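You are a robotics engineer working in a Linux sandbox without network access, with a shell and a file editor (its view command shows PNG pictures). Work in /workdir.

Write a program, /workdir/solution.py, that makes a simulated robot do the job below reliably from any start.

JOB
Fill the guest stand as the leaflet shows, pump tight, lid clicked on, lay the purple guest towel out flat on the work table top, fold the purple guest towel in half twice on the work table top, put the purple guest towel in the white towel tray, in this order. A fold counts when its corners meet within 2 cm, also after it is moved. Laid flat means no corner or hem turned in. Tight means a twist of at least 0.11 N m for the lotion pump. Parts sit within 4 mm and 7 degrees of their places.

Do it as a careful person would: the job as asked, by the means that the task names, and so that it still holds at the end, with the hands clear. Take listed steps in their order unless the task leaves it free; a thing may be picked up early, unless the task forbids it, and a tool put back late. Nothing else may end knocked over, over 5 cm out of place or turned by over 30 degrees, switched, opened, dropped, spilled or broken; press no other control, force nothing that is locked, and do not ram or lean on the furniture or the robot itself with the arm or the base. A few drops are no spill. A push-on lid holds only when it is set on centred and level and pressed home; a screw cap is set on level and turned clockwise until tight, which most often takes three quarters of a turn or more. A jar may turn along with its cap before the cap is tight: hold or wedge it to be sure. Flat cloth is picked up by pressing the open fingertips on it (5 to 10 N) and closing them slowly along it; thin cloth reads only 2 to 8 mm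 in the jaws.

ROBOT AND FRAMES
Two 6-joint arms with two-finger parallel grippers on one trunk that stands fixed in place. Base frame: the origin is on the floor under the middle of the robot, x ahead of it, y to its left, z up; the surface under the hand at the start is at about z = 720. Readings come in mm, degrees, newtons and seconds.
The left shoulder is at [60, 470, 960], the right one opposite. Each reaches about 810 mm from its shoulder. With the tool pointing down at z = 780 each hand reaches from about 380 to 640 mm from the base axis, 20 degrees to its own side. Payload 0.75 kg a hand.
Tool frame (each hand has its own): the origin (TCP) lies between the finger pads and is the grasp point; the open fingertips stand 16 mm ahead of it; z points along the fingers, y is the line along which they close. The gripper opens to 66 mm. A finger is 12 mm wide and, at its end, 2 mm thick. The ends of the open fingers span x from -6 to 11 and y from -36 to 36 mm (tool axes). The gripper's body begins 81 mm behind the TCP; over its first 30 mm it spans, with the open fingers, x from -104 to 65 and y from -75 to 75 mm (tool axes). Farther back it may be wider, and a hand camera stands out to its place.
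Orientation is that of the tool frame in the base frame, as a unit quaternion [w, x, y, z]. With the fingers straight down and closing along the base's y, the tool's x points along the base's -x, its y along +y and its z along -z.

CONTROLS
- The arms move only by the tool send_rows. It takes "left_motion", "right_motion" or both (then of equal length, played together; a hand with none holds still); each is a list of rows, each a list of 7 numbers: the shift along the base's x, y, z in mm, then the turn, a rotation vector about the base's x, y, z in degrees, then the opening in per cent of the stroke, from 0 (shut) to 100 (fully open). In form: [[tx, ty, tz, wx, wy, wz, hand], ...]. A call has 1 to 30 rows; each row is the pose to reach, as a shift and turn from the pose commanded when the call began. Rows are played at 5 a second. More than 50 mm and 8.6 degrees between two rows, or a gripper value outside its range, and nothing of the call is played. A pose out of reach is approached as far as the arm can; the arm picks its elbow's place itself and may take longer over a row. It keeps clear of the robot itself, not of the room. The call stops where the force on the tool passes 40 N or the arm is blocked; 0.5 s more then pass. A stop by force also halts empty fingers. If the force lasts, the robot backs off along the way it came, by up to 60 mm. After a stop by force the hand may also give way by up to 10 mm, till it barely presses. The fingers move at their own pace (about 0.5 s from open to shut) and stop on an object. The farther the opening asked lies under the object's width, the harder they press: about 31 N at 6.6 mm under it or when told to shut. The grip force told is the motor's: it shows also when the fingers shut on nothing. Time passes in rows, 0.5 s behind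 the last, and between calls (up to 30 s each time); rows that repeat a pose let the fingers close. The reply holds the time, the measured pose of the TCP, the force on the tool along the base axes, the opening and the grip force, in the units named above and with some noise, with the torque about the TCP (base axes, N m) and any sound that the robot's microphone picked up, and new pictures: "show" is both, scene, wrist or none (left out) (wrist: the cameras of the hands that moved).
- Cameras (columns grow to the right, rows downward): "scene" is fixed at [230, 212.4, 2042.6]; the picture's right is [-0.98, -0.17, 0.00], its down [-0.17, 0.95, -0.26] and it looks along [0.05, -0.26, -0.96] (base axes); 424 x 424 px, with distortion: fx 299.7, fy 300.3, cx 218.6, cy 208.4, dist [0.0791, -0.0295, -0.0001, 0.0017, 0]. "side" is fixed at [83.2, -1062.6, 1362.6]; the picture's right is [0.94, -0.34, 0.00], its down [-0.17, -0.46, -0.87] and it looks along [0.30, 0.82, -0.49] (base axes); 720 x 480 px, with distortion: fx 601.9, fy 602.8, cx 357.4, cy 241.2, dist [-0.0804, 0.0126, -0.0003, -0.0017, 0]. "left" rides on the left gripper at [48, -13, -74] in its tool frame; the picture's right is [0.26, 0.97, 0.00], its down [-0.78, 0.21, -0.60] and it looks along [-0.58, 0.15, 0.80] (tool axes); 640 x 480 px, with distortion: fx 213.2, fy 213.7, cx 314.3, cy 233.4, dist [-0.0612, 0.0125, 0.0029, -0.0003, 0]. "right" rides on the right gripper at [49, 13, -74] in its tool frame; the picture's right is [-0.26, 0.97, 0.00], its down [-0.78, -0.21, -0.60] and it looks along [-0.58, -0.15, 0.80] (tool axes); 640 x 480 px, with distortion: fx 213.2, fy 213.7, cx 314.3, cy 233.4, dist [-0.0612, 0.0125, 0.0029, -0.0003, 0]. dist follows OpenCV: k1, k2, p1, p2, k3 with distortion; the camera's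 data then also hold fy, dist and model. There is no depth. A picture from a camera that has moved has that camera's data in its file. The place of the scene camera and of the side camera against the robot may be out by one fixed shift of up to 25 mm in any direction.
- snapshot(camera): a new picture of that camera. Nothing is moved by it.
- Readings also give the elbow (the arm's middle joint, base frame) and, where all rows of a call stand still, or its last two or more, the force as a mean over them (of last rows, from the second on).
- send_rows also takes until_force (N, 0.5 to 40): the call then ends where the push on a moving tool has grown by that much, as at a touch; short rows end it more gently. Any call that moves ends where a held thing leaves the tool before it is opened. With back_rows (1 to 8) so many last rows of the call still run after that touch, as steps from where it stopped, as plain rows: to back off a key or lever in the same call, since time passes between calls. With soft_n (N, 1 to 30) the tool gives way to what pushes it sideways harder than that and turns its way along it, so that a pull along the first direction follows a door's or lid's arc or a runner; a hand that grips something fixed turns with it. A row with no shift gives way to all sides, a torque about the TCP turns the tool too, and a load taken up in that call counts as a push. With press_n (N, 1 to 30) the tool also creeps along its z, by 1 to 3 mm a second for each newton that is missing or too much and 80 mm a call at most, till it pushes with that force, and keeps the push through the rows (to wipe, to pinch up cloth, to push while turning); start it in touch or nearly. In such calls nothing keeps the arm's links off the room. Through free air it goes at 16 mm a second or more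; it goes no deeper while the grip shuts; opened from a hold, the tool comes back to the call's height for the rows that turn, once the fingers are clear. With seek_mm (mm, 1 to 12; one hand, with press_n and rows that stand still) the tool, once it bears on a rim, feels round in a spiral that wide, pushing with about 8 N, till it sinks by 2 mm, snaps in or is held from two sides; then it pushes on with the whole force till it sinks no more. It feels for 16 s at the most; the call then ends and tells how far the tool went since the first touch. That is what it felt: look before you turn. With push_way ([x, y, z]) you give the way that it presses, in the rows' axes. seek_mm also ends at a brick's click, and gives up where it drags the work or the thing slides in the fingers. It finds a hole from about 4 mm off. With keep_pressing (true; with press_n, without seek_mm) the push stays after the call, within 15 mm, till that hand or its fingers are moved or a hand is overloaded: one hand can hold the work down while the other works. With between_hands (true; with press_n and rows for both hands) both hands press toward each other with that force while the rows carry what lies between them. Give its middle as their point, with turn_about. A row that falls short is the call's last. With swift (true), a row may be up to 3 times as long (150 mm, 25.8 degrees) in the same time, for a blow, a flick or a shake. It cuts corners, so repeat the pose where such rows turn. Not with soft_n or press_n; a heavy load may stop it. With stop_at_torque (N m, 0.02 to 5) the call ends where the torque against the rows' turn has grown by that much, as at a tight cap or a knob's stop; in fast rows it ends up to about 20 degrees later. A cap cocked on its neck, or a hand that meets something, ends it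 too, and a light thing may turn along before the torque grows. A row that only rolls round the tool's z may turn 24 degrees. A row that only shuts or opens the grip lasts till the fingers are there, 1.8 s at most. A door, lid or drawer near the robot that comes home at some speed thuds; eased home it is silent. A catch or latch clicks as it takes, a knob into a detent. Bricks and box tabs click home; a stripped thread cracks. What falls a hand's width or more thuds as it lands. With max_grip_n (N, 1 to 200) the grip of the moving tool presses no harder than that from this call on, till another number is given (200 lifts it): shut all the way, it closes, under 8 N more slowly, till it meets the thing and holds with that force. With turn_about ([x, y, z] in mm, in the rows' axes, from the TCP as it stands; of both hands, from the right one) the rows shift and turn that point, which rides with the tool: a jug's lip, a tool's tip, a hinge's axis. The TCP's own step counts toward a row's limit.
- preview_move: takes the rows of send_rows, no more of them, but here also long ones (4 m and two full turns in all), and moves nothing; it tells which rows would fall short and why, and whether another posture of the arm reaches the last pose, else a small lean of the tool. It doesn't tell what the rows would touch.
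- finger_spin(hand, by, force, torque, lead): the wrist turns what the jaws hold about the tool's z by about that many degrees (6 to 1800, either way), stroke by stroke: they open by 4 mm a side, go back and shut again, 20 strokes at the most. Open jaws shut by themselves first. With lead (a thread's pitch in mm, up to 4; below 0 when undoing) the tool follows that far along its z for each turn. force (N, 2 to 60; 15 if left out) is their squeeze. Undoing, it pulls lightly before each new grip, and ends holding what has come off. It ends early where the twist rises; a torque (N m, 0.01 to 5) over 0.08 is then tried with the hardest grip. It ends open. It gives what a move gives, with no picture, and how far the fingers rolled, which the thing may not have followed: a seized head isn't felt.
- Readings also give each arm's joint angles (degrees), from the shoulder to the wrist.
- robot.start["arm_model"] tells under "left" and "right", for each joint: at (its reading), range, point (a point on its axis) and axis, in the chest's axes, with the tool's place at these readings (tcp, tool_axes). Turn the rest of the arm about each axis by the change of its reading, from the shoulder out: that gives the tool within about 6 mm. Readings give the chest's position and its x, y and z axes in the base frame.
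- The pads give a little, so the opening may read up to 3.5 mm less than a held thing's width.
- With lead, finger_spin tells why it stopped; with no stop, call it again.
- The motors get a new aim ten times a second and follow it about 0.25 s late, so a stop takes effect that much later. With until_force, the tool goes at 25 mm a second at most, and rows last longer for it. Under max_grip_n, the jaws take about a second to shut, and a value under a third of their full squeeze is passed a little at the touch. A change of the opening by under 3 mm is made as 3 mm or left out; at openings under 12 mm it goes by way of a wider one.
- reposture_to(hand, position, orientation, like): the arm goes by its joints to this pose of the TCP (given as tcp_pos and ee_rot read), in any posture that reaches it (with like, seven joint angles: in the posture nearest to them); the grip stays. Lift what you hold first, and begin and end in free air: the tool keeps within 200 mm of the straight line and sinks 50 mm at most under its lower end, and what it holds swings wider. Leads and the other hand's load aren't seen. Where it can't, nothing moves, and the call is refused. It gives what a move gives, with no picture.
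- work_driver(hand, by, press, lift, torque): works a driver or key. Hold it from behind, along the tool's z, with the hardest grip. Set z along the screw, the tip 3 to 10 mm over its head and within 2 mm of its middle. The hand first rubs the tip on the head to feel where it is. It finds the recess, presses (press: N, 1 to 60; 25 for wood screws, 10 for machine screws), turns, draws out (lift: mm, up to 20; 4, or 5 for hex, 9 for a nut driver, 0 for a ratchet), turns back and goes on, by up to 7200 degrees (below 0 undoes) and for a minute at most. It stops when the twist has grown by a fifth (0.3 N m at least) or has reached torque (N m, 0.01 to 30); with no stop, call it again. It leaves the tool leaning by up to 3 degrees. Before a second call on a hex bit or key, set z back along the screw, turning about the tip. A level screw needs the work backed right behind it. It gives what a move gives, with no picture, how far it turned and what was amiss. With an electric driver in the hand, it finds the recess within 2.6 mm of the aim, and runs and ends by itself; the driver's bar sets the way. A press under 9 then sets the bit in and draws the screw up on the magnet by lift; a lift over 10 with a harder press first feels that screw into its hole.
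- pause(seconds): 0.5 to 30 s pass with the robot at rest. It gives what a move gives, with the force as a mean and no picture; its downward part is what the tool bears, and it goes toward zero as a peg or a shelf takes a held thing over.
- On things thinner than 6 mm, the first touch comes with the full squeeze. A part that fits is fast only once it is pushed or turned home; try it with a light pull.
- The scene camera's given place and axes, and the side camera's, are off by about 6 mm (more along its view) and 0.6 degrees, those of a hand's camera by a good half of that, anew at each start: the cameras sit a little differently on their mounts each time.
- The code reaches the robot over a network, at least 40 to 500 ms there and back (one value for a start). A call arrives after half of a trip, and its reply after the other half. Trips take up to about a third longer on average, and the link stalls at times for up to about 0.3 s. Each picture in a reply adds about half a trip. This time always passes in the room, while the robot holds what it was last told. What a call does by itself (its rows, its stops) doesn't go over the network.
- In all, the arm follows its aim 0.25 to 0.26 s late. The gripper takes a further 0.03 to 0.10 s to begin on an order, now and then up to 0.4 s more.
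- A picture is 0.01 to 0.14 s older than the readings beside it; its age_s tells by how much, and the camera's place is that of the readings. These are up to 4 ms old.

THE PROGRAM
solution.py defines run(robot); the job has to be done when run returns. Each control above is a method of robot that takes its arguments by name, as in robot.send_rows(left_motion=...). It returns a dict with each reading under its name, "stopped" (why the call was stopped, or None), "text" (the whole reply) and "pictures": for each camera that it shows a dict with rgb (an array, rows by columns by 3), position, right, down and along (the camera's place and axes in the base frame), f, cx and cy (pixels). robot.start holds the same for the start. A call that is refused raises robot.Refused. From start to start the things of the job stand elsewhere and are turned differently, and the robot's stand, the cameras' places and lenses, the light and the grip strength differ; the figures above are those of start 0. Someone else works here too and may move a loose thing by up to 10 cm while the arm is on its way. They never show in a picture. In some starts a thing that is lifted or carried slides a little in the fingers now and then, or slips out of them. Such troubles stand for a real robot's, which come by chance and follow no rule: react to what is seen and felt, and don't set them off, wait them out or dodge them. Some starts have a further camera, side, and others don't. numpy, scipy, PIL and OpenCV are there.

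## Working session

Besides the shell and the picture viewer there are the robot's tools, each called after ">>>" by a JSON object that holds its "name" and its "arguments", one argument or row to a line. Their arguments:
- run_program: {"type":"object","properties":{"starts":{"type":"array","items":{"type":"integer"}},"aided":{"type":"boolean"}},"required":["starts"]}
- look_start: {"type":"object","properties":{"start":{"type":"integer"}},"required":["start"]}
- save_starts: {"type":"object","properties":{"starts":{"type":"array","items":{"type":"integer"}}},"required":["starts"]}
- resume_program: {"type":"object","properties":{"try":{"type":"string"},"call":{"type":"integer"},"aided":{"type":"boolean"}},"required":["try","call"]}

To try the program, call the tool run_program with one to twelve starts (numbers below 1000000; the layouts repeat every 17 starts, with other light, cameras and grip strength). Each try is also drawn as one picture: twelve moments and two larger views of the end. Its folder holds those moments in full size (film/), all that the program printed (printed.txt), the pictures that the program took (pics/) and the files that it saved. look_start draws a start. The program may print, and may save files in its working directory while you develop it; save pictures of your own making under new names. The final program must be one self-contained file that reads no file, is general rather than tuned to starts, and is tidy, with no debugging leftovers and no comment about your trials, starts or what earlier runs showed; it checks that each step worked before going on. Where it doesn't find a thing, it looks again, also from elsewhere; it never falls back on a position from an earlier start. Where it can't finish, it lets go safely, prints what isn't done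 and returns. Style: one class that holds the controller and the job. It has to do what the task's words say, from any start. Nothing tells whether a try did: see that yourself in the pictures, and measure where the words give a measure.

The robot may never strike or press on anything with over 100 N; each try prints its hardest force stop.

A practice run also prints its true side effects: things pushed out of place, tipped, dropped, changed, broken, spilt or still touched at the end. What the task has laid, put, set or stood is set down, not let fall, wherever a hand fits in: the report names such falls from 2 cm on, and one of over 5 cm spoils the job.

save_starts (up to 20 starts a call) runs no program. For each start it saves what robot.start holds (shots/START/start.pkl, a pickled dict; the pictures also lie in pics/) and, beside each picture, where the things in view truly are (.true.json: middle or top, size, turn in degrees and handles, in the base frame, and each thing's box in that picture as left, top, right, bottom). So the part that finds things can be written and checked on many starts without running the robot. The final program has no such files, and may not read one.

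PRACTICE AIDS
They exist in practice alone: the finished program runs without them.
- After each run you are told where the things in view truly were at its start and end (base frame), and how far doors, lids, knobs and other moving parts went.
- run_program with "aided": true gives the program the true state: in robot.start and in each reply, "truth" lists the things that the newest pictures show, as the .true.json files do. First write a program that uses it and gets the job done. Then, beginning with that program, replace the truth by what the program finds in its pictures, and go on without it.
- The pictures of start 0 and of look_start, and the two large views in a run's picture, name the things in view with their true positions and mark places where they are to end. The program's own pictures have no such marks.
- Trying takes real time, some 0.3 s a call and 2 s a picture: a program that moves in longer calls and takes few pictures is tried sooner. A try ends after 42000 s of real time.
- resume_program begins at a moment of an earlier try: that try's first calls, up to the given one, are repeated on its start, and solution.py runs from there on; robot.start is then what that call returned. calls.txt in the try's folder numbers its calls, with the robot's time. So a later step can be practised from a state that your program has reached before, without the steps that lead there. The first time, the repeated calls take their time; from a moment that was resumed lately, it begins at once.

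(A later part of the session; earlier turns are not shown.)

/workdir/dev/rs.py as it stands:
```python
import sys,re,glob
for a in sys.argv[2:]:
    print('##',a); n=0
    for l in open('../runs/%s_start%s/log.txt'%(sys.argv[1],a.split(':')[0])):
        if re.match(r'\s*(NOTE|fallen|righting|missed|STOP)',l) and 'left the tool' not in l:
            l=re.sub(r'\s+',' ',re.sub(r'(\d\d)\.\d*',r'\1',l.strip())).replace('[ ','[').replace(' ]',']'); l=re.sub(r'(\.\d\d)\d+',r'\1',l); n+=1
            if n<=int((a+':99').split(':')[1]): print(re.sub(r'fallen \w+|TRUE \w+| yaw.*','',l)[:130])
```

>>> {"name": "run_program", "arguments": {
  "starts": [17,18,19,20,21,23,24,27,29,30,32,33],
  "aided": true
}}

```text
start 17: the program ran to its end; ended at 657 s after 297 calls; force stops 0; side effects: none; picture: runs/064_start17/film.png
truly, at the start (base frame, mm): guest stand middle [510.0, -390.0, 745.0], turned -90.0 degrees; round soap dish middle [369.0, -325.0, 739.0], turned -94.0 degrees; round rose soap middle [304.0, -321.0, 736.0], turned -94.0 degrees; tooth mug middle [365.0, -398.0, 763.0], turned -94.0 degrees; guest toothbrush middle [263.0, -408.0, 736.0], turned -4.0 degrees; lotion flask middle [301.0, -378.0, 763.0], turned -94.0 degrees; cotton wool pot middle [302.0, -439.0, 745.0], turned -94.0 degrees; lotion pump middle [351.0, -479.0, 759.0], turned -94.0 degrees; wooden pot lid middle [478.0, -442.0, 756.0], turned -90.0 degrees; purple guest towel middle [426.0, -70.0, 739.0], its own corners [[344.0, 19.0, 724.0], [419.0, -93.0, 723.0], [344.0, -180.0, 723.0], [556.0, -42.0, 723.0]], 30% lying open; work table top top [600.0, -38.0, 720.0], turned -90.0 degrees; guest towel tray top [456.0, 278.0, 725.0], turned -85.0 degrees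; toiletries tray middle [317.0, -397.0, 745.0], turned -94.0 degrees; white towel tray middle [456.0, 278.0, 735.0], turned -85.0 degrees
truly, at the end (base frame, mm): guest stand middle [510.0, -390.0, 745.0], turned -90.0 degrees; round soap dish middle [476.0, -347.0, 744.0], turned -95.0 degrees; round rose soap middle [478.0, -348.0, 760.0], turned -105.0 degrees; tooth mug middle [538.0, -393.0, 768.0], turned -143.0 degrees; guest toothbrush middle [547.0, -467.0, 807.0], turned -90.0 degrees; lotion flask middle [540.0, -320.0, 768.0], turned 131.0 degrees; cotton wool pot middle [479.0, -442.0, 750.0], turned 130.0 degrees; lotion pump middle [534.0, -320.0, 795.0], turned -92.0 degrees; wooden pot lid middle [479.0, -442.0, 774.0], turned 67.0 degrees; purple guest towel middle [426.0, -70.0, 739.0], its own corners [[344.0, 19.0, 724.0], [419.0, -93.0, 723.0], [344.0, -180.0, 723.0], [556.0, -42.0, 723.0]], 30% lying open; work table top top [600.0, -38.0, 720.0], turned -90.0 degrees; guest towel tray top [456.0, 278.0, 725.0], turned -85.0 degrees; toiletries tray middle [317.0, -397.0, 745.0], turned -94.0 degrees; white towel tray middle [456.0, 278.0, 735.0], turned -85.0 degrees; guest stand leaflet middle [872.0, -249.0, 853.0], turned -94.0 degrees
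DROPS ['lid', 'brush', 'pot']
STAND DONE

start 18: the program ran to its end; ended at 915 s after 390 calls; force stops 1, the hardest at 40 N; side effects: none; picture: runs/064_start18/film.png
truly, at the start (base frame, mm): guest stand middle [510.0, -390.0, 745.0], turned -90.0 degrees; round soap dish middle [375.0, -315.0, 739.0], turned -90.0 degrees; round rose soap middle [310.0, -315.0, 736.0], turned -90.0 degrees; tooth mug middle [376.0, -388.0, 763.0], turned -90.0 degrees; guest toothbrush middle [275.0, -406.0, 736.0], turned 0.0 degrees; lotion flask middle [311.0, -372.0, 763.0], turned -90.0 degrees; cotton wool pot middle [316.0, -433.0, 745.0], turned -90.0 degrees; lotion pump middle [368.0, -470.0, 759.0], turned -90.0 degrees; wooden pot lid middle [478.0, -442.0, 756.0], turned -90.0 degrees; purple guest towel middle [426.0, -70.0, 739.0], its own corners [[344.0, 19.0, 724.0], [419.0, -93.0, 723.0], [344.0, -180.0, 723.0], [556.0, -42.0, 723.0]], 30% lying open; work table top top [600.0, -38.0, 720.0], turned -90.0 degrees; guest towel tray top [403.0, 280.0, 725.0], turned -89.0 degrees; toiletries tray middle [328.0, -390.0, 745.0], turned -90.0 degrees; white towel tray middle [403.0, 280.0, 735.0], turned -89.0 degrees
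truly, at the end (base frame, mm): guest stand middle [513.0, -391.0, 745.0], turned -89.0 degrees; round soap dish middle [479.0, -350.0, 744.0], turned -90.0 degrees; round rose soap middle [476.0, -349.0, 760.0], turned -98.0 degrees; tooth mug middle [542.0, -392.0, 768.0], turned -88.0 degrees; guest toothbrush middle [550.0, -468.0, 807.0], turned -89.0 degrees; lotion flask middle [542.0, -321.0, 768.0], turned -84.0 degrees; cotton wool pot middle [483.0, -444.0, 750.0], turned 40.0 degrees; lotion pump middle [536.0, -320.0, 796.0], turned -93.0 degrees; wooden pot lid middle [483.0, -444.0, 774.0], turned -26.0 degrees; purple guest towel middle [427.0, -72.0, 738.0], its own corners [[343.0, 18.0, 724.0], [419.0, -92.0, 723.0], [345.0, -189.0, 723.0], [556.0, -42.0, 723.0]], 31% lying open; work table top top [600.0, -38.0, 720.0], turned -90.0 degrees; guest towel tray top [403.0, 280.0, 725.0], turned -89.0 degrees; white towel tray middle [403.0, 280.0, 735.0], turned -89.0 degrees; toiletries tray middle [327.0, -385.0, 745.0], turned -90.0 degrees; guest stand leaflet middle [858.0, -203.0, 853.0], turned -85.0 degrees
DROPS ['lid', 'brush', 'pot']
the brush would not go into its place
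the pot was not found
STAND DONE

start 19: the program ran to its end; ended at 834 s after 373 calls; force stops 0; side effects: none; picture: runs/064_start19/film.png
truly, at the start (base frame, mm): guest stand middle [510.0, -440.0, 745.0], turned -90.0 degrees; round soap dish middle [373.0, -388.0, 739.0], turned -94.0 degrees; round rose soap middle [308.0, -383.0, 736.0], turned -94.0 degrees; tooth mug middle [369.0, -460.0, 763.0], turned -94.0 degrees; guest toothbrush middle [267.0, -470.0, 736.0], turned -4.0 degrees; lotion flask middle [305.0, -440.0, 763.0], turned -94.0 degrees; cotton wool pot middle [306.0, -501.0, 745.0], turned -94.0 degrees; lotion pump middle [354.0, -542.0, 759.0], turned -94.0 degrees; wooden pot lid middle [478.0, -492.0, 756.0], turned -90.0 degrees; purple guest towel middle [426.0, -120.0, 739.0], its own corners [[344.0, -31.0, 724.0], [419.0, -143.0, 723.0], [344.0, -230.0, 723.0], [556.0, -92.0, 723.0]], 30% lying open; work table top top [600.0, -88.0, 720.0], turned -90.0 degrees; guest towel tray top [414.0, 245.0, 725.0], turned -58.0 degrees; toiletries tray middle [321.0, -459.0, 745.0], turned -94.0 degrees; white towel tray middle [414.0, 245.0, 735.0], turned -58.0 degrees
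truly, at the end (base frame, mm): guest stand middle [509.0, -440.0, 745.0], turned -90.0 degrees; round soap dish middle [373.0, -388.0, 739.0], turned -94.0 degrees; round rose soap middle [308.0, -383.0, 736.0], turned -94.0 degrees; tooth mug middle [537.0, -444.0, 768.0], turned -114.0 degrees; guest toothbrush middle [267.0, -470.0, 736.0], turned -4.0 degrees; lotion flask middle [539.0, -370.0, 768.0], turned -92.0 degrees; cotton wool pot middle [305.0, -501.0, 745.0], turned -94.0 degrees; lotion pump middle [502.0, -287.0, 735.0], turned -125.0 degrees; wooden pot lid middle [477.0, -492.0, 756.0], turned -90.0 degrees; purple guest towel middle [426.0, -120.0, 739.0], its own corners [[344.0, -31.0, 724.0], [419.0, -143.0, 723.0], [344.0, -230.0, 723.0], [556.0, -92.0, 723.0]], 30% lying open; work table top top [600.0, -88.0, 720.0], turned -90.0 degrees; guest towel tray top [414.0, 245.0, 725.0], turned -58.0 degrees; toiletries tray middle [321.0, -459.0, 745.0], turned -94.0 degrees; white towel tray middle [414.0, 245.0, 735.0], turned -58.0 degrees
DROPS ['pump', 'brush', 'pot']
the pump would not go into its place
the pump was not found
the pump would not go into its place
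the pump was not found
the pump would not go into its place
Given up: a step went wrong again and again. Not done: set the pump on the flask, screw the pump tight, turn t

start 20: the program ran to its end; ended at 1335 s after 569 calls; force stops 0; side effects: none; picture: runs/064_start20/film.png
truly, at the start (base frame, mm): guest stand middle [510.0, -340.0, 745.0], turned -90.0 degrees; round soap dish middle [367.0, -277.0, 739.0], turned -89.0 degrees; round rose soap middle [302.0, -278.0, 736.0], turned -89.0 degrees; tooth mug middle [369.0, -350.0, 763.0], turned -89.0 degrees; guest toothbrush middle [268.0, -369.0, 736.0], turned 1.0 degrees; lotion flask middle [304.0, -335.0, 763.0], turned -89.0 degrees; cotton wool pot middle [310.0, -396.0, 745.0], turned -89.0 degrees; lotion pump middle [362.0, -432.0, 759.0], turned -89.0 degrees; wooden pot lid middle [478.0, -392.0, 756.0], turned -90.0 degrees; purple guest towel middle [426.0, -20.0, 739.0], its own corners [[344.0, 69.0, 724.0], [419.0, -43.0, 723.0], [344.0, -130.0, 723.0], [556.0, 8.0, 723.0]], 30% lying open; work table top top [600.0, 12.0, 720.0], turned -90.0 degrees; guest towel tray top [449.0, 334.0, 725.0], turned -99.0 degrees; toiletries tray middle [321.0, -353.0, 745.0], turned -89.0 degrees; white towel tray middle [449.0, 334.0, 735.0], turned -99.0 degrees
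truly, at the end (base frame, mm): guest stand middle [510.0, -340.0, 745.0], turned -90.0 degrees; round soap dish middle [367.0, -277.0, 739.0], turned -89.0 degrees; round rose soap middle [302.0, -277.0, 736.0], turned -88.0 degrees; tooth mug middle [538.0, -343.0, 768.0], turned -89.0 degrees; guest toothbrush middle [610.0, -349.0, 739.0], turned 139.0 degrees; lotion flask middle [539.0, -270.0, 768.0], turned 110.0 degrees; cotton wool pot middle [290.0, -409.0, 748.0], turned -61.0 degrees; lotion pump middle [486.0, -330.0, 759.0], turned 12.0 degrees; wooden pot lid middle [369.0, -385.0, 737.0], turned 9.0 degrees; purple guest towel middle [426.0, -20.0, 739.0], its own corners [[344.0, 69.0, 724.0], [419.0, -43.0, 723.0], [344.0, -130.0, 723.0], [556.0, 8.0, 723.0]], 30% lying open; work table top top [600.0, 12.0, 720.0], turned -90.0 degrees; guest towel tray top [449.0, 334.0, 725.0], turned -99.0 degrees; toiletries tray middle [322.0, -353.0, 745.0], turned -89.0 degrees; white towel tray middle [449.0, 334.0, 735.0], turned -99.0 degrees
DROPS ['pump', 'lid', 'brush']
the toothbrush could not be turned
the toothbrush could not be turned
the toothbrush does not stand in its socket
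the toothbrush does not stand in its socket
the toothbrush does not stand in its socket
the toothbrush does not stand in its socket
Given up: a step went wrong again and again. Not done: turn the bristles, stand the pot in its well, stand the

start 21: the program ran to its end; ended at 744 s after 333 calls; force stops 2, the hardest at 50 N; side effects: none; picture: runs/064_start21/film.png
truly, at the start (base frame, mm): guest stand middle [460.0, -390.0, 745.0], turned -90.0 degrees; round soap dish middle [309.0, -333.0, 739.0], turned -85.0 degrees; round rose soap middle [244.0, -338.0, 736.0], turned -85.0 degrees; tooth mug middle [316.0, -406.0, 763.0], turned -85.0 degrees; guest toothbrush middle [217.0, -432.0, 736.0], turned 5.0 degrees; lotion flask middle [250.0, -395.0, 763.0], turned -85.0 degrees; cotton wool pot middle [260.0, -455.0, 745.0], turned -85.0 degrees; lotion pump middle [314.0, -488.0, 759.0], turned -85.0 degrees; wooden pot lid middle [428.0, -442.0, 756.0], turned -90.0 degrees; purple guest towel middle [376.0, -70.0, 739.0], its own corners [[294.0, 19.0, 724.0], [369.0, -93.0, 723.0], [294.0, -180.0, 723.0], [506.0, -42.0, 723.0]], 30% lying open; work table top top [550.0, -38.0, 720.0], turned -90.0 degrees; guest towel tray top [352.0, 260.0, 725.0], turned -85.0 degrees; toiletries tray middle [268.0, -412.0, 745.0], turned -85.0 degrees; white towel tray middle [352.0, 260.0, 735.0], turned -85.0 degrees
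truly, at the end (base frame, mm): guest stand middle [460.0, -390.0, 745.0], turned -90.0 degrees; round soap dish middle [309.0, -333.0, 739.0], turned -85.0 degrees; round rose soap middle [244.0, -338.0, 736.0], turned -85.0 degrees; tooth mug middle [487.0, -394.0, 768.0], turned -83.0 degrees; guest toothbrush middle [216.0, -431.0, 736.0], turned 5.0 degrees; lotion flask middle [531.0, -230.0, 741.0], turned -128.0 degrees; cotton wool pot middle [260.0, -455.0, 745.0], turned -85.0 degrees; lotion pump middle [508.0, -206.0, 739.0], turned -123.0 degrees; wooden pot lid middle [428.0, -442.0, 756.0], turned -90.0 degrees; purple guest towel middle [376.0, -70.0, 739.0], its own corners [[294.0, 19.0, 724.0], [369.0, -93.0, 723.0], [294.0, -180.0, 723.0], [506.0, -42.0, 723.0]], 30% lying open; work table top top [550.0, -38.0, 720.0], turned -90.0 degrees; guest towel tray top [352.0, 260.0, 725.0], turned -85.0 degrees; white towel tray middle [352.0, 260.0, 735.0], turned -85.0 degrees; toiletries tray middle [268.0, -411.0, 745.0], turned -85.0 degrees
DROPS ['pump', 'brush', 'pot']
the pump could not be gripped
the pump could not be gripped
the pump could not be gripped
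the pump could not be gripped
the pump could not be gripped
the pump could not be gripped
Given up: a step went wrong again and again. Not done: screw the pump tight, turn the nozzle to the front, tak

start 23: the program ran to its end; ended at 988 s after 387 calls; force stops 1, the hardest at 44 N; side effects: none; picture: runs/064_start23/film.png
truly, at the start (base frame, mm): guest stand middle [560.0, -390.0, 745.0], turned -90.0 degrees; round soap dish middle [416.0, -316.0, 739.0], turned -89.0 degrees; round rose soap middle [351.0, -317.0, 736.0], turned -89.0 degrees; tooth mug middle [419.0, -389.0, 763.0], turned -89.0 degrees; guest toothbrush middle [318.0, -409.0, 736.0], turned 1.0 degrees; lotion flask middle [354.0, -374.0, 763.0], turned -89.0 degrees; cotton wool pot middle [360.0, -435.0, 745.0], turned -89.0 degrees; lotion pump middle [412.0, -471.0, 759.0], turned -89.0 degrees; wooden pot lid middle [528.0, -442.0, 756.0], turned -90.0 degrees; purple guest towel middle [476.0, -70.0, 739.0], its own corners [[394.0, 19.0, 724.0], [469.0, -93.0, 723.0], [394.0, -180.0, 723.0], [606.0, -42.0, 723.0]], 30% lying open; work table top top [650.0, -38.0, 720.0], turned -90.0 degrees; guest towel tray top [455.0, 297.0, 725.0], turned -102.0 degrees; toiletries tray middle [371.0, -392.0, 745.0], turned -89.0 degrees; white towel tray middle [455.0, 297.0, 735.0], turned -102.0 degrees
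truly, at the end (base frame, mm): guest stand middle [560.0, -390.0, 745.0], turned -90.0 degrees; round soap dish middle [525.0, -349.0, 744.0], turned -89.0 degrees; round rose soap middle [526.0, -348.0, 760.0], turned -99.0 degrees; tooth mug middle [587.0, -393.0, 768.0], turned -88.0 degrees; guest toothbrush middle [595.0, -468.0, 807.0], turned -90.0 degrees; lotion flask middle [590.0, -319.0, 768.0], turned 169.0 degrees; cotton wool pot middle [528.0, -443.0, 750.0], turned 142.0 degrees; lotion pump middle [584.0, -319.0, 795.0], turned -93.0 degrees; wooden pot lid middle [528.0, -443.0, 774.0], turned 19.0 degrees; purple guest towel middle [476.0, -71.0, 739.0], its own corners [[394.0, 18.0, 724.0], [469.0, -93.0, 723.0], [394.0, -184.0, 723.0], [606.0, -42.0, 723.0]], 31% lying open; work table top top [650.0, -38.0, 720.0], turned -90.0 degrees; guest towel tray top [455.0, 297.0, 725.0], turned -102.0 degrees; toiletries tray middle [372.0, -392.0, 745.0], turned -89.0 degrees; white towel tray middle [455.0, 297.0, 735.0], turned -102.0 degrees; guest stand leaflet middle [928.0, -230.0, 853.0], turned -92.0 degrees; damp guest towel middle [502.0, -822.0, 775.0], its own corners [[593.0, -791.0, 763.0], [494.0, -736.0, 763.0], [344.0, -914.0, 763.0], [599.0, -928.0, 764.0]], 49% lying open
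DROPS ['pump', 'lid', 'brush']
STAND DONE

start 24: the program ran to its end; ended at 208 s after 79 calls; force stops 0; side effects: none; picture: runs/064_start24/film.png
truly, at the start (base frame, mm): guest stand middle [560.0, -390.0, 745.0], turned -90.0 degrees; round soap dish middle [412.0, -334.0, 739.0], turned -89.0 degrees; round rose soap middle [347.0, -336.0, 736.0], turned -89.0 degrees; tooth mug middle [415.0, -407.0, 763.0], turned -89.0 degrees; guest toothbrush middle [314.0, -427.0, 736.0], turned 1.0 degrees; lotion flask middle [349.0, -393.0, 763.0], turned -89.0 degrees; cotton wool pot middle [356.0, -454.0, 745.0], turned -89.0 degrees; lotion pump middle [408.0, -489.0, 759.0], turned -89.0 degrees; wooden pot lid middle [528.0, -442.0, 756.0], turned -90.0 degrees; purple guest towel middle [476.0, -70.0, 739.0], its own corners [[394.0, 19.0, 724.0], [469.0, -93.0, 723.0], [394.0, -180.0, 723.0], [606.0, -42.0, 723.0]], 30% lying open; work table top top [650.0, -38.0, 720.0], turned -90.0 degrees; guest towel tray top [488.0, 303.0, 725.0], turned -114.0 degrees; toiletries tray middle [367.0, -410.0, 745.0], turned -89.0 degrees; white towel tray middle [488.0, 303.0, 735.0], turned -114.0 degrees
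truly, at the end (base frame, mm): guest stand middle [559.0, -390.0, 745.0], turned -90.0 degrees; round soap dish middle [412.0, -334.0, 739.0], turned -89.0 degrees; round rose soap middle [347.0, -336.0, 736.0], turned -89.0 degrees; tooth mug middle [588.0, -392.0, 768.0], turned -88.0 degrees; guest toothbrush middle [314.0, -427.0, 736.0], turned 1.0 degrees; lotion flask middle [589.0, -321.0, 768.0], turned 22.0 degrees; cotton wool pot middle [356.0, -454.0, 745.0], turned -89.0 degrees; lotion pump middle [429.0, -541.0, 752.0], turned 119.0 degrees; wooden pot lid middle [528.0, -442.0, 756.0], turned -90.0 degrees; purple guest towel middle [476.0, -70.0, 739.0], its own corners [[394.0, 19.0, 724.0], [469.0, -93.0, 723.0], [394.0, -180.0, 723.0], [606.0, -42.0, 723.0]], 30% lying open; work table top top [650.0, -38.0, 720.0], turned -90.0 degrees; guest towel tray top [488.0, 303.0, 725.0], turned -114.0 degrees; toiletries tray middle [367.0, -410.0, 745.0], turned -89.0 degrees; white towel tray middle [488.0, 303.0, 735.0], turned -114.0 degrees
DROPS ['pump', 'brush', 'pot']
there is no room for the hand
the pump was not found
there is no room for the hand
the pump was not found
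there is no room for the hand
Given up: a step went wrong again and again. Not done: set the pump on the flask, screw the pump tight, turn t

start 27: the program ran to its end; ended at 854 s after 309 calls; force stops 0; side effects: none; picture: runs/064_start27/film.png
truly, at the start (base frame, mm): guest stand middle [589.0, -392.0, 745.0], turned -87.0 degrees; round soap dish middle [425.0, -315.0, 739.0], turned -90.0 degrees; round rose soap middle [360.0, -315.0, 736.0], turned -90.0 degrees; tooth mug middle [426.0, -388.0, 763.0], turned -90.0 degrees; guest toothbrush middle [325.0, -406.0, 736.0], turned 0.0 degrees; lotion flask middle [361.0, -372.0, 763.0], turned -90.0 degrees; cotton wool pot middle [366.0, -433.0, 745.0], turned -90.0 degrees; lotion pump middle [418.0, -470.0, 759.0], turned -90.0 degrees; wooden pot lid middle [559.0, -445.0, 756.0], turned -87.0 degrees; purple guest towel middle [476.0, -70.0, 739.0], its own corners [[394.0, 19.0, 724.0], [469.0, -93.0, 723.0], [394.0, -180.0, 723.0], [606.0, -42.0, 723.0]], 30% lying open; work table top top [650.0, -38.0, 720.0], turned -90.0 degrees; guest towel tray top [466.0, 252.0, 725.0], turned -73.0 degrees; toiletries tray middle [378.0, -390.0, 745.0], turned -90.0 degrees; white towel tray middle [466.0, 252.0, 735.0], turned -73.0 degrees
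truly, at the end (base frame, mm): guest stand middle [588.0, -392.0, 745.0], turned -87.0 degrees; round soap dish middle [553.0, -351.0, 744.0], turned -90.0 degrees; round rose soap middle [550.0, -350.0, 760.0], turned -89.0 degrees; tooth mug middle [617.0, -393.0, 768.0], turned -89.0 degrees; guest toothbrush middle [627.0, -467.0, 807.0], turned -87.0 degrees; lotion flask middle [615.0, -321.0, 768.0], turned -118.0 degrees; cotton wool pot middle [560.0, -446.0, 750.0], turned 24.0 degrees; lotion pump middle [610.0, -321.0, 796.0], turned -90.0 degrees; wooden pot lid middle [560.0, -446.0, 774.0], turned 16.0 degrees; purple guest towel middle [476.0, -70.0, 739.0], its own corners [[394.0, 19.0, 724.0], [469.0, -93.0, 723.0], [394.0, -180.0, 723.0], [606.0, -42.0, 723.0]], 30% lying open; work table top top [650.0, -38.0, 720.0], turned -90.0 degrees; guest towel tray top [466.0, 252.0, 725.0], turned -73.0 degrees; toiletries tray middle [378.0, -390.0, 745.0], turned -90.0 degrees; white towel tray middle [466.0, 252.0, 735.0], turned -73.0 degrees; guest stand leaflet middle [929.0, -254.0, 853.0], turned -91.0 degrees; wet flannel middle [797.0, -780.0, 775.0], its own corners [[923.0, -762.0, 763.0], [836.0, -758.0, 763.0], [650.0, -811.0, 763.0], [843.0, -874.0, 763.0]], 49% lying open
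DROPS ['flask', 'lid', 'pot']
STAND DONE

start 29: the program ran to its end; ended at 797 s after 264 calls; force stops 0; side effects: none; picture: runs/064_start29/film.png
truly, at the start (base frame, mm): guest stand middle [530.0, -392.0, 745.0], turned -93.0 degrees; round soap dish middle [375.0, -315.0, 739.0], turned -90.0 degrees; round rose soap middle [310.0, -315.0, 736.0], turned -90.0 degrees; tooth mug middle [376.0, -388.0, 763.0], turned -90.0 degrees; guest toothbrush middle [275.0, -406.0, 736.0], turned 0.0 degrees; lotion flask middle [311.0, -372.0, 763.0], turned -90.0 degrees; cotton wool pot middle [316.0, -433.0, 745.0], turned -90.0 degrees; lotion pump middle [368.0, -470.0, 759.0], turned -90.0 degrees; wooden pot lid middle [496.0, -442.0, 756.0], turned -93.0 degrees; purple guest towel middle [426.0, -70.0, 739.0], its own corners [[344.0, 19.0, 724.0], [419.0, -93.0, 723.0], [344.0, -180.0, 723.0], [556.0, -42.0, 723.0]], 30% lying open; work table top top [600.0, -38.0, 720.0], turned -90.0 degrees; guest towel tray top [401.0, 290.0, 725.0], turned -101.0 degrees; toiletries tray middle [328.0, -390.0, 745.0], turned -90.0 degrees; white towel tray middle [401.0, 290.0, 735.0], turned -101.0 degrees
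truly, at the end (base frame, mm): guest stand middle [531.0, -392.0, 745.0], turned -93.0 degrees; round soap dish middle [375.0, -315.0, 739.0], turned -90.0 degrees; round rose soap middle [310.0, -315.0, 736.0], turned -90.0 degrees; tooth mug middle [559.0, -397.0, 768.0], turned -90.0 degrees; guest toothbrush middle [275.0, -406.0, 736.0], turned 0.0 degrees; lotion flask middle [538.0, -335.0, 764.0], turned -97.0 degrees; cotton wool pot middle [316.0, -433.0, 745.0], turned -90.0 degrees; lotion pump middle [504.0, -337.0, 763.0], turned -97.0 degrees; wooden pot lid middle [496.0, -442.0, 756.0], turned -93.0 degrees; purple guest towel middle [426.0, -71.0, 739.0], its own corners [[344.0, 19.0, 724.0], [419.0, -93.0, 723.0], [346.0, -182.0, 723.0], [556.0, -42.0, 723.0]], 30% lying open; work table top top [600.0, -38.0, 720.0], turned -90.0 degrees; guest towel tray top [401.0, 290.0, 725.0], turned -101.0 degrees; toiletries tray middle [328.0, -390.0, 745.0], turned -90.0 degrees; white towel tray middle [401.0, 290.0, 735.0], turned -101.0 degrees
DROPS ['pump', 'lid', 'brush']
the pump was not found
the pump was not found
there is no room for the hand
the pump was not found
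the pump was not found
Given up: a step went wrong again and again. Not done: set the pump on the flask, screw the pump tight, turn t

start 30: the program ran to its end; ended at 772 s after 318 calls; force stops 0; side effects: none; picture: runs/064_start30/film.png
truly, at the start (base frame, mm): guest stand middle [460.0, -490.0, 745.0], turned -90.0 degrees; round soap dish middle [325.0, -415.0, 739.0], turned -90.0 degrees; round rose soap middle [260.0, -415.0, 736.0], turned -90.0 degrees; tooth mug middle [326.0, -488.0, 763.0], turned -90.0 degrees; guest toothbrush middle [225.0, -506.0, 736.0], turned 0.0 degrees; lotion flask middle [261.0, -472.0, 763.0], turned -90.0 degrees; cotton wool pot middle [266.0, -533.0, 745.0], turned -90.0 degrees; lotion pump middle [318.0, -570.0, 759.0], turned -90.0 degrees; wooden pot lid middle [428.0, -542.0, 756.0], turned -90.0 degrees; purple guest towel middle [376.0, -170.0, 739.0], its own corners [[294.0, -81.0, 724.0], [369.0, -193.0, 723.0], [294.0, -280.0, 723.0], [506.0, -142.0, 723.0]], 30% lying open; work table top top [550.0, -138.0, 720.0], turned -90.0 degrees; guest towel tray top [363.0, 159.0, 725.0], turned -92.0 degrees; toiletries tray middle [278.0, -490.0, 745.0], turned -90.0 degrees; white towel tray middle [363.0, 159.0, 735.0], turned -92.0 degrees
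truly, at the end (base frame, mm): guest stand middle [461.0, -490.0, 745.0], turned -90.0 degrees; round soap dish middle [428.0, -447.0, 744.0], turned -87.0 degrees; round rose soap middle [429.0, -447.0, 760.0], turned 125.0 degrees; tooth mug middle [490.0, -492.0, 768.0], turned -90.0 degrees; guest toothbrush middle [496.0, -567.0, 807.0], turned -90.0 degrees; lotion flask middle [491.0, -419.0, 768.0], turned 147.0 degrees; cotton wool pot middle [429.0, -543.0, 750.0], turned 59.0 degrees; lotion pump middle [486.0, -419.0, 795.0], turned -93.0 degrees; wooden pot lid middle [429.0, -543.0, 774.0], turned -21.0 degrees; purple guest towel middle [376.0, -170.0, 739.0], its own corners [[294.0, -81.0, 724.0], [369.0, -193.0, 723.0], [294.0, -280.0, 723.0], [506.0, -142.0, 723.0]], 30% lying open; work table top top [550.0, -138.0, 720.0], turned -90.0 degrees; guest towel tray top [363.0, 159.0, 725.0], turned -92.0 degrees; toiletries tray middle [278.0, -490.0, 745.0], turned -90.0 degrees; guest stand leaflet middle [770.0, -351.0, 853.0], turned -99.0 degrees; white towel tray middle [363.0, 159.0, 735.0], turned -92.0 degrees; wet flannel middle [697.0, -880.0, 775.0], its own corners [[823.0, -862.0, 763.0], [736.0, -858.0, 763.0], [550.0, -911.0, 763.0], [743.0, -974.0, 763.0]], 49% lying open
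DROPS ['pump', 'lid', 'brush']
the toothbrush could not be picked up
STAND DONE

start 32: the program ran to its end; ended at 806 s after 261 calls; force stops 0; side effects: none; picture: runs/064_start32/film.png
truly, at the start (base frame, mm): guest stand middle [460.0, -390.0, 745.0], turned -90.0 degrees; round soap dish middle [326.0, -322.0, 739.0], turned -91.0 degrees; round rose soap middle [261.0, -321.0, 736.0], turned -91.0 degrees; tooth mug middle [325.0, -395.0, 763.0], turned -91.0 degrees; guest toothbrush middle [224.0, -411.0, 736.0], turned -1.0 degrees; lotion flask middle [261.0, -378.0, 763.0], turned -91.0 degrees; cotton wool pot middle [264.0, -439.0, 745.0], turned -91.0 degrees; lotion pump middle [315.0, -477.0, 759.0], turned -91.0 degrees; wooden pot lid middle [428.0, -442.0, 756.0], turned -90.0 degrees; purple guest towel middle [376.0, -70.0, 739.0], its own corners [[294.0, 19.0, 724.0], [369.0, -93.0, 723.0], [294.0, -180.0, 723.0], [506.0, -42.0, 723.0]], 30% lying open; work table top top [550.0, -38.0, 720.0], turned -90.0 degrees; guest towel tray top [389.0, 272.0, 725.0], turned -73.0 degrees; toiletries tray middle [277.0, -397.0, 745.0], turned -91.0 degrees; white towel tray middle [389.0, 272.0, 735.0], turned -73.0 degrees
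truly, at the end (base frame, mm): guest stand middle [460.0, -390.0, 745.0], turned -89.0 degrees; round soap dish middle [326.0, -322.0, 739.0], turned -91.0 degrees; round rose soap middle [261.0, -321.0, 736.0], turned -91.0 degrees; tooth mug middle [489.0, -393.0, 768.0], turned -90.0 degrees; guest toothbrush middle [224.0, -411.0, 736.0], turned -1.0 degrees; lotion flask middle [490.0, -320.0, 768.0], turned 19.0 degrees; cotton wool pot middle [265.0, -439.0, 745.0], turned -91.0 degrees; lotion pump middle [384.0, -494.0, 741.0], turned -156.0 degrees; wooden pot lid middle [429.0, -442.0, 756.0], turned -89.0 degrees; purple guest towel middle [376.0, -70.0, 739.0], its own corners [[294.0, 19.0, 724.0], [369.0, -93.0, 723.0], [294.0, -180.0, 723.0], [506.0, -42.0, 723.0]], 30% lying open; work table top top [550.0, -38.0, 720.0], turned -90.0 degrees; guest towel tray top [389.0, 272.0, 725.0], turned -73.0 degrees; toiletries tray middle [277.0, -397.0, 745.0], turned -91.0 degrees; white towel tray middle [389.0, 272.0, 735.0], turned -73.0 degrees
DROPS ['pump', 'brush', 'pot']
the pump could not be stood up
the pump was not found
the pump could not be stood up
the pump was not found
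the pump could not be stood up
Given up: a step went wrong again and again. Not done: set the pump on the flask, screw the pump tight, turn t

start 33: the program ran to its end; ended at 766 s after 323 calls; force stops 0; side effects: none; picture: runs/064_start33/film.png
truly, at the start (base frame, mm): guest stand middle [560.0, -340.0, 745.0], turned -90.0 degrees; round soap dish middle [425.0, -265.0, 739.0], turned -90.0 degrees; round rose soap middle [360.0, -265.0, 736.0], turned -90.0 degrees; tooth mug middle [426.0, -338.0, 763.0], turned -90.0 degrees; guest toothbrush middle [325.0, -356.0, 736.0], turned 0.0 degrees; lotion flask middle [361.0, -322.0, 763.0], turned -90.0 degrees; cotton wool pot middle [366.0, -383.0, 745.0], turned -90.0 degrees; lotion pump middle [418.0, -420.0, 759.0], turned -90.0 degrees; wooden pot lid middle [528.0, -392.0, 756.0], turned -90.0 degrees; purple guest towel middle [476.0, -20.0, 739.0], its own corners [[394.0, 69.0, 724.0], [469.0, -43.0, 723.0], [394.0, -130.0, 723.0], [606.0, 8.0, 723.0]], 30% lying open; work table top top [650.0, 12.0, 720.0], turned -90.0 degrees; guest towel tray top [482.0, 339.0, 725.0], turned -86.0 degrees; toiletries tray middle [378.0, -340.0, 745.0], turned -90.0 degrees; white towel tray middle [482.0, 339.0, 735.0], turned -86.0 degrees
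truly, at the end (base frame, mm): guest stand middle [559.0, -340.0, 745.0], turned -90.0 degrees; round soap dish middle [526.0, -297.0, 744.0], turned -88.0 degrees; round rose soap middle [525.0, -299.0, 760.0], turned -88.0 degrees; tooth mug middle [588.0, -342.0, 768.0], turned -90.0 degrees; guest toothbrush middle [597.0, -422.0, 807.0], turned -90.0 degrees; lotion flask middle [589.0, -269.0, 768.0], turned 128.0 degrees; cotton wool pot middle [528.0, -392.0, 750.0], turned 171.0 degrees; lotion pump middle [584.0, -269.0, 796.0], turned -96.0 degrees; wooden pot lid middle [528.0, -392.0, 774.0], turned -79.0 degrees; purple guest towel middle [476.0, -20.0, 739.0], its own corners [[394.0, 69.0, 724.0], [469.0, -43.0, 723.0], [394.0, -130.0, 723.0], [606.0, 8.0, 723.0]], 30% lying open; work table top top [650.0, 12.0, 720.0], turned -90.0 degrees; guest towel tray top [482.0, 339.0, 725.0], turned -86.0 degrees; toiletries tray middle [383.0, -342.0, 745.0], turned -88.0 degrees; white towel tray middle [482.0, 339.0, 735.0], turned -86.0 degrees; guest stand leaflet middle [904.0, -203.0, 853.0], turned -97.0 degrees; damp guest towel middle [502.0, -772.0, 775.0], its own corners [[593.0, -741.0, 763.0], [494.0, -686.0, 763.0], [344.0, -864.0, 763.0], [599.0, -878.0, 764.0]], 49% lying open
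DROPS ['flask', 'lid', 'pot']
STAND DONE
```

```bash
cd /workdir/dev && python rs.py 064 19:30 20:40 21:30 2>&1 | cut -c1-260
```

```text
## 19:30
NOTE DROP pump 6 42
 0.8 [373 -477 745] 99  [-151 -50 -4.] tilt 102
 0.73 [375 -477 741] 98 51
righting False 6 5 8 0.69 [0.6 -1.5 0.8] 52
 0.76 [535 -294 744] 103  [-8. 153 -10] tilt 105
 0.8 [535 -294 743] 105 68
righting True 36 70 174 0.83 [0.1 -0.9 -1.] 69
NOTE the pump would not go into its place 132 289
NOTE the pump was not found 146 331
 0.82 [537 -300 743] 103  [-5. 146 -7.] tilt 105
 0.81 [537 -300 745] 107 151
righting True 37 70 171 0.84 [0.1 0.4 -1.3] 152
NOTE the pump would not go into its place 277 588
STOP 281 stopped in row 6 (right hand): the force on the tool changed by as much as was asked; the commanded pose now lies on the 
NOTE the pump was not found 288 617
 0.83 [564 -485 740] 100  [96 -18 -12] tilt 105
 0.8 [564 -482 743] 104 293
righting False 13 20 -174 0.79 [1.3 -0.9 0.6] 294
 0.8 [537 -286 745] 103  [-6. 157 -12] tilt 105
 0.8 [535 -285 747] 107 311
righting True 38 70 178 0.78 [-0.4 0.2 -1.] 312
NOTE the pump would not go into its place 363 803
NOTE given up a step went wrong again and again
## 20:40
NOTE DROP pump 5 48
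 0.82 [381 -318 747] 103  [-156 12 -7.] tilt 105
 0.79 [382 -319 751] 107 57
righting False 22 5 42 0.81 [0.4 0.2 -1.1] 58
 0.79 [525 -176 742] 102  [-12 169 -12] tilt 105
 0.72 [526 -177 735] 96 76
righting False 4 5 3 0.76 [0.4 0. -1.9] 77
 0.8 [530 -176 743] 102  [-6. 170 -12] tilt 105
 0.73 [531 -177 747] 106 93
righting True 38 70 179 0.72 [-0.1 1.6 -1.5] 95
NOTE DROP lid 9 295
 1.0 [384 -386 727] 8.25  [-129 -43 3.] tilt 8
 0.97 [384 -386 728] 8.51 304
righting True 6 5 46 0.98 [-0.2 -0.3 0.3] 305
 1.0 [495 -177 717] 0.81  [-11 164 0.] tilt 0
 0.99 [495 -176 719] 0.61 322
NOTE DROP brush 7 353
NOTE the toothbrush could not be turned 465 1084
NOTE the toothbrush could not be turned 510 1186
NOTE the toothbrush does not stand in its socket 535 1247
NOTE the toothbrush does not stand in its socket 538 1257
NOTE the toothbrush does not stand in its socket 565 1321
NOTE the toothbrush does not stand in its socket 568 1331
NOTE given up a step went wrong again and again
## 21:30
NOTE DROP pump 10 45
 0.77 [329 -407 761] 117  [-151 -36 -7.] tilt 105
 0.67 [331 -402 751] 107 54
righting False 18 35 53 0.65 [0.6 -0.1 -0.] 55
 0.77 [451 -189 732] 101  [-18 167 -12] tilt 105
 0.69 [449 -190 749] 109 71
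righting False 11 10 82 0.64 [2.2 -0.3 -0.5] 72
 0.82 [482 -221 733] 86  [-6. 170 -11] tilt 91
 0.73 [483 -221 732] 88 87
righting True 24 65 -178 0.68 [0.5 1.2 -1.3] 89
STOP 166 stopped in row 6 (right hand): the force on the tool passed its limit at 49 N (the readings are from after the stop); the
STOP 169 stopped in row 6 (right hand): the force on the tool passed its limit at 50 N (the readings are from after the stop); the
NOTE the pump could not be gripped 186 440
NOTE the pump could not be gripped 215 497
NOTE the pump could not be gripped 248 561
NOTE the pump could not be gripped 281 624
NOTE the pump could not be gripped 315 692
NOTE the pump could not be gripped 332 738
NOTE given up a step went wrong again and again
```

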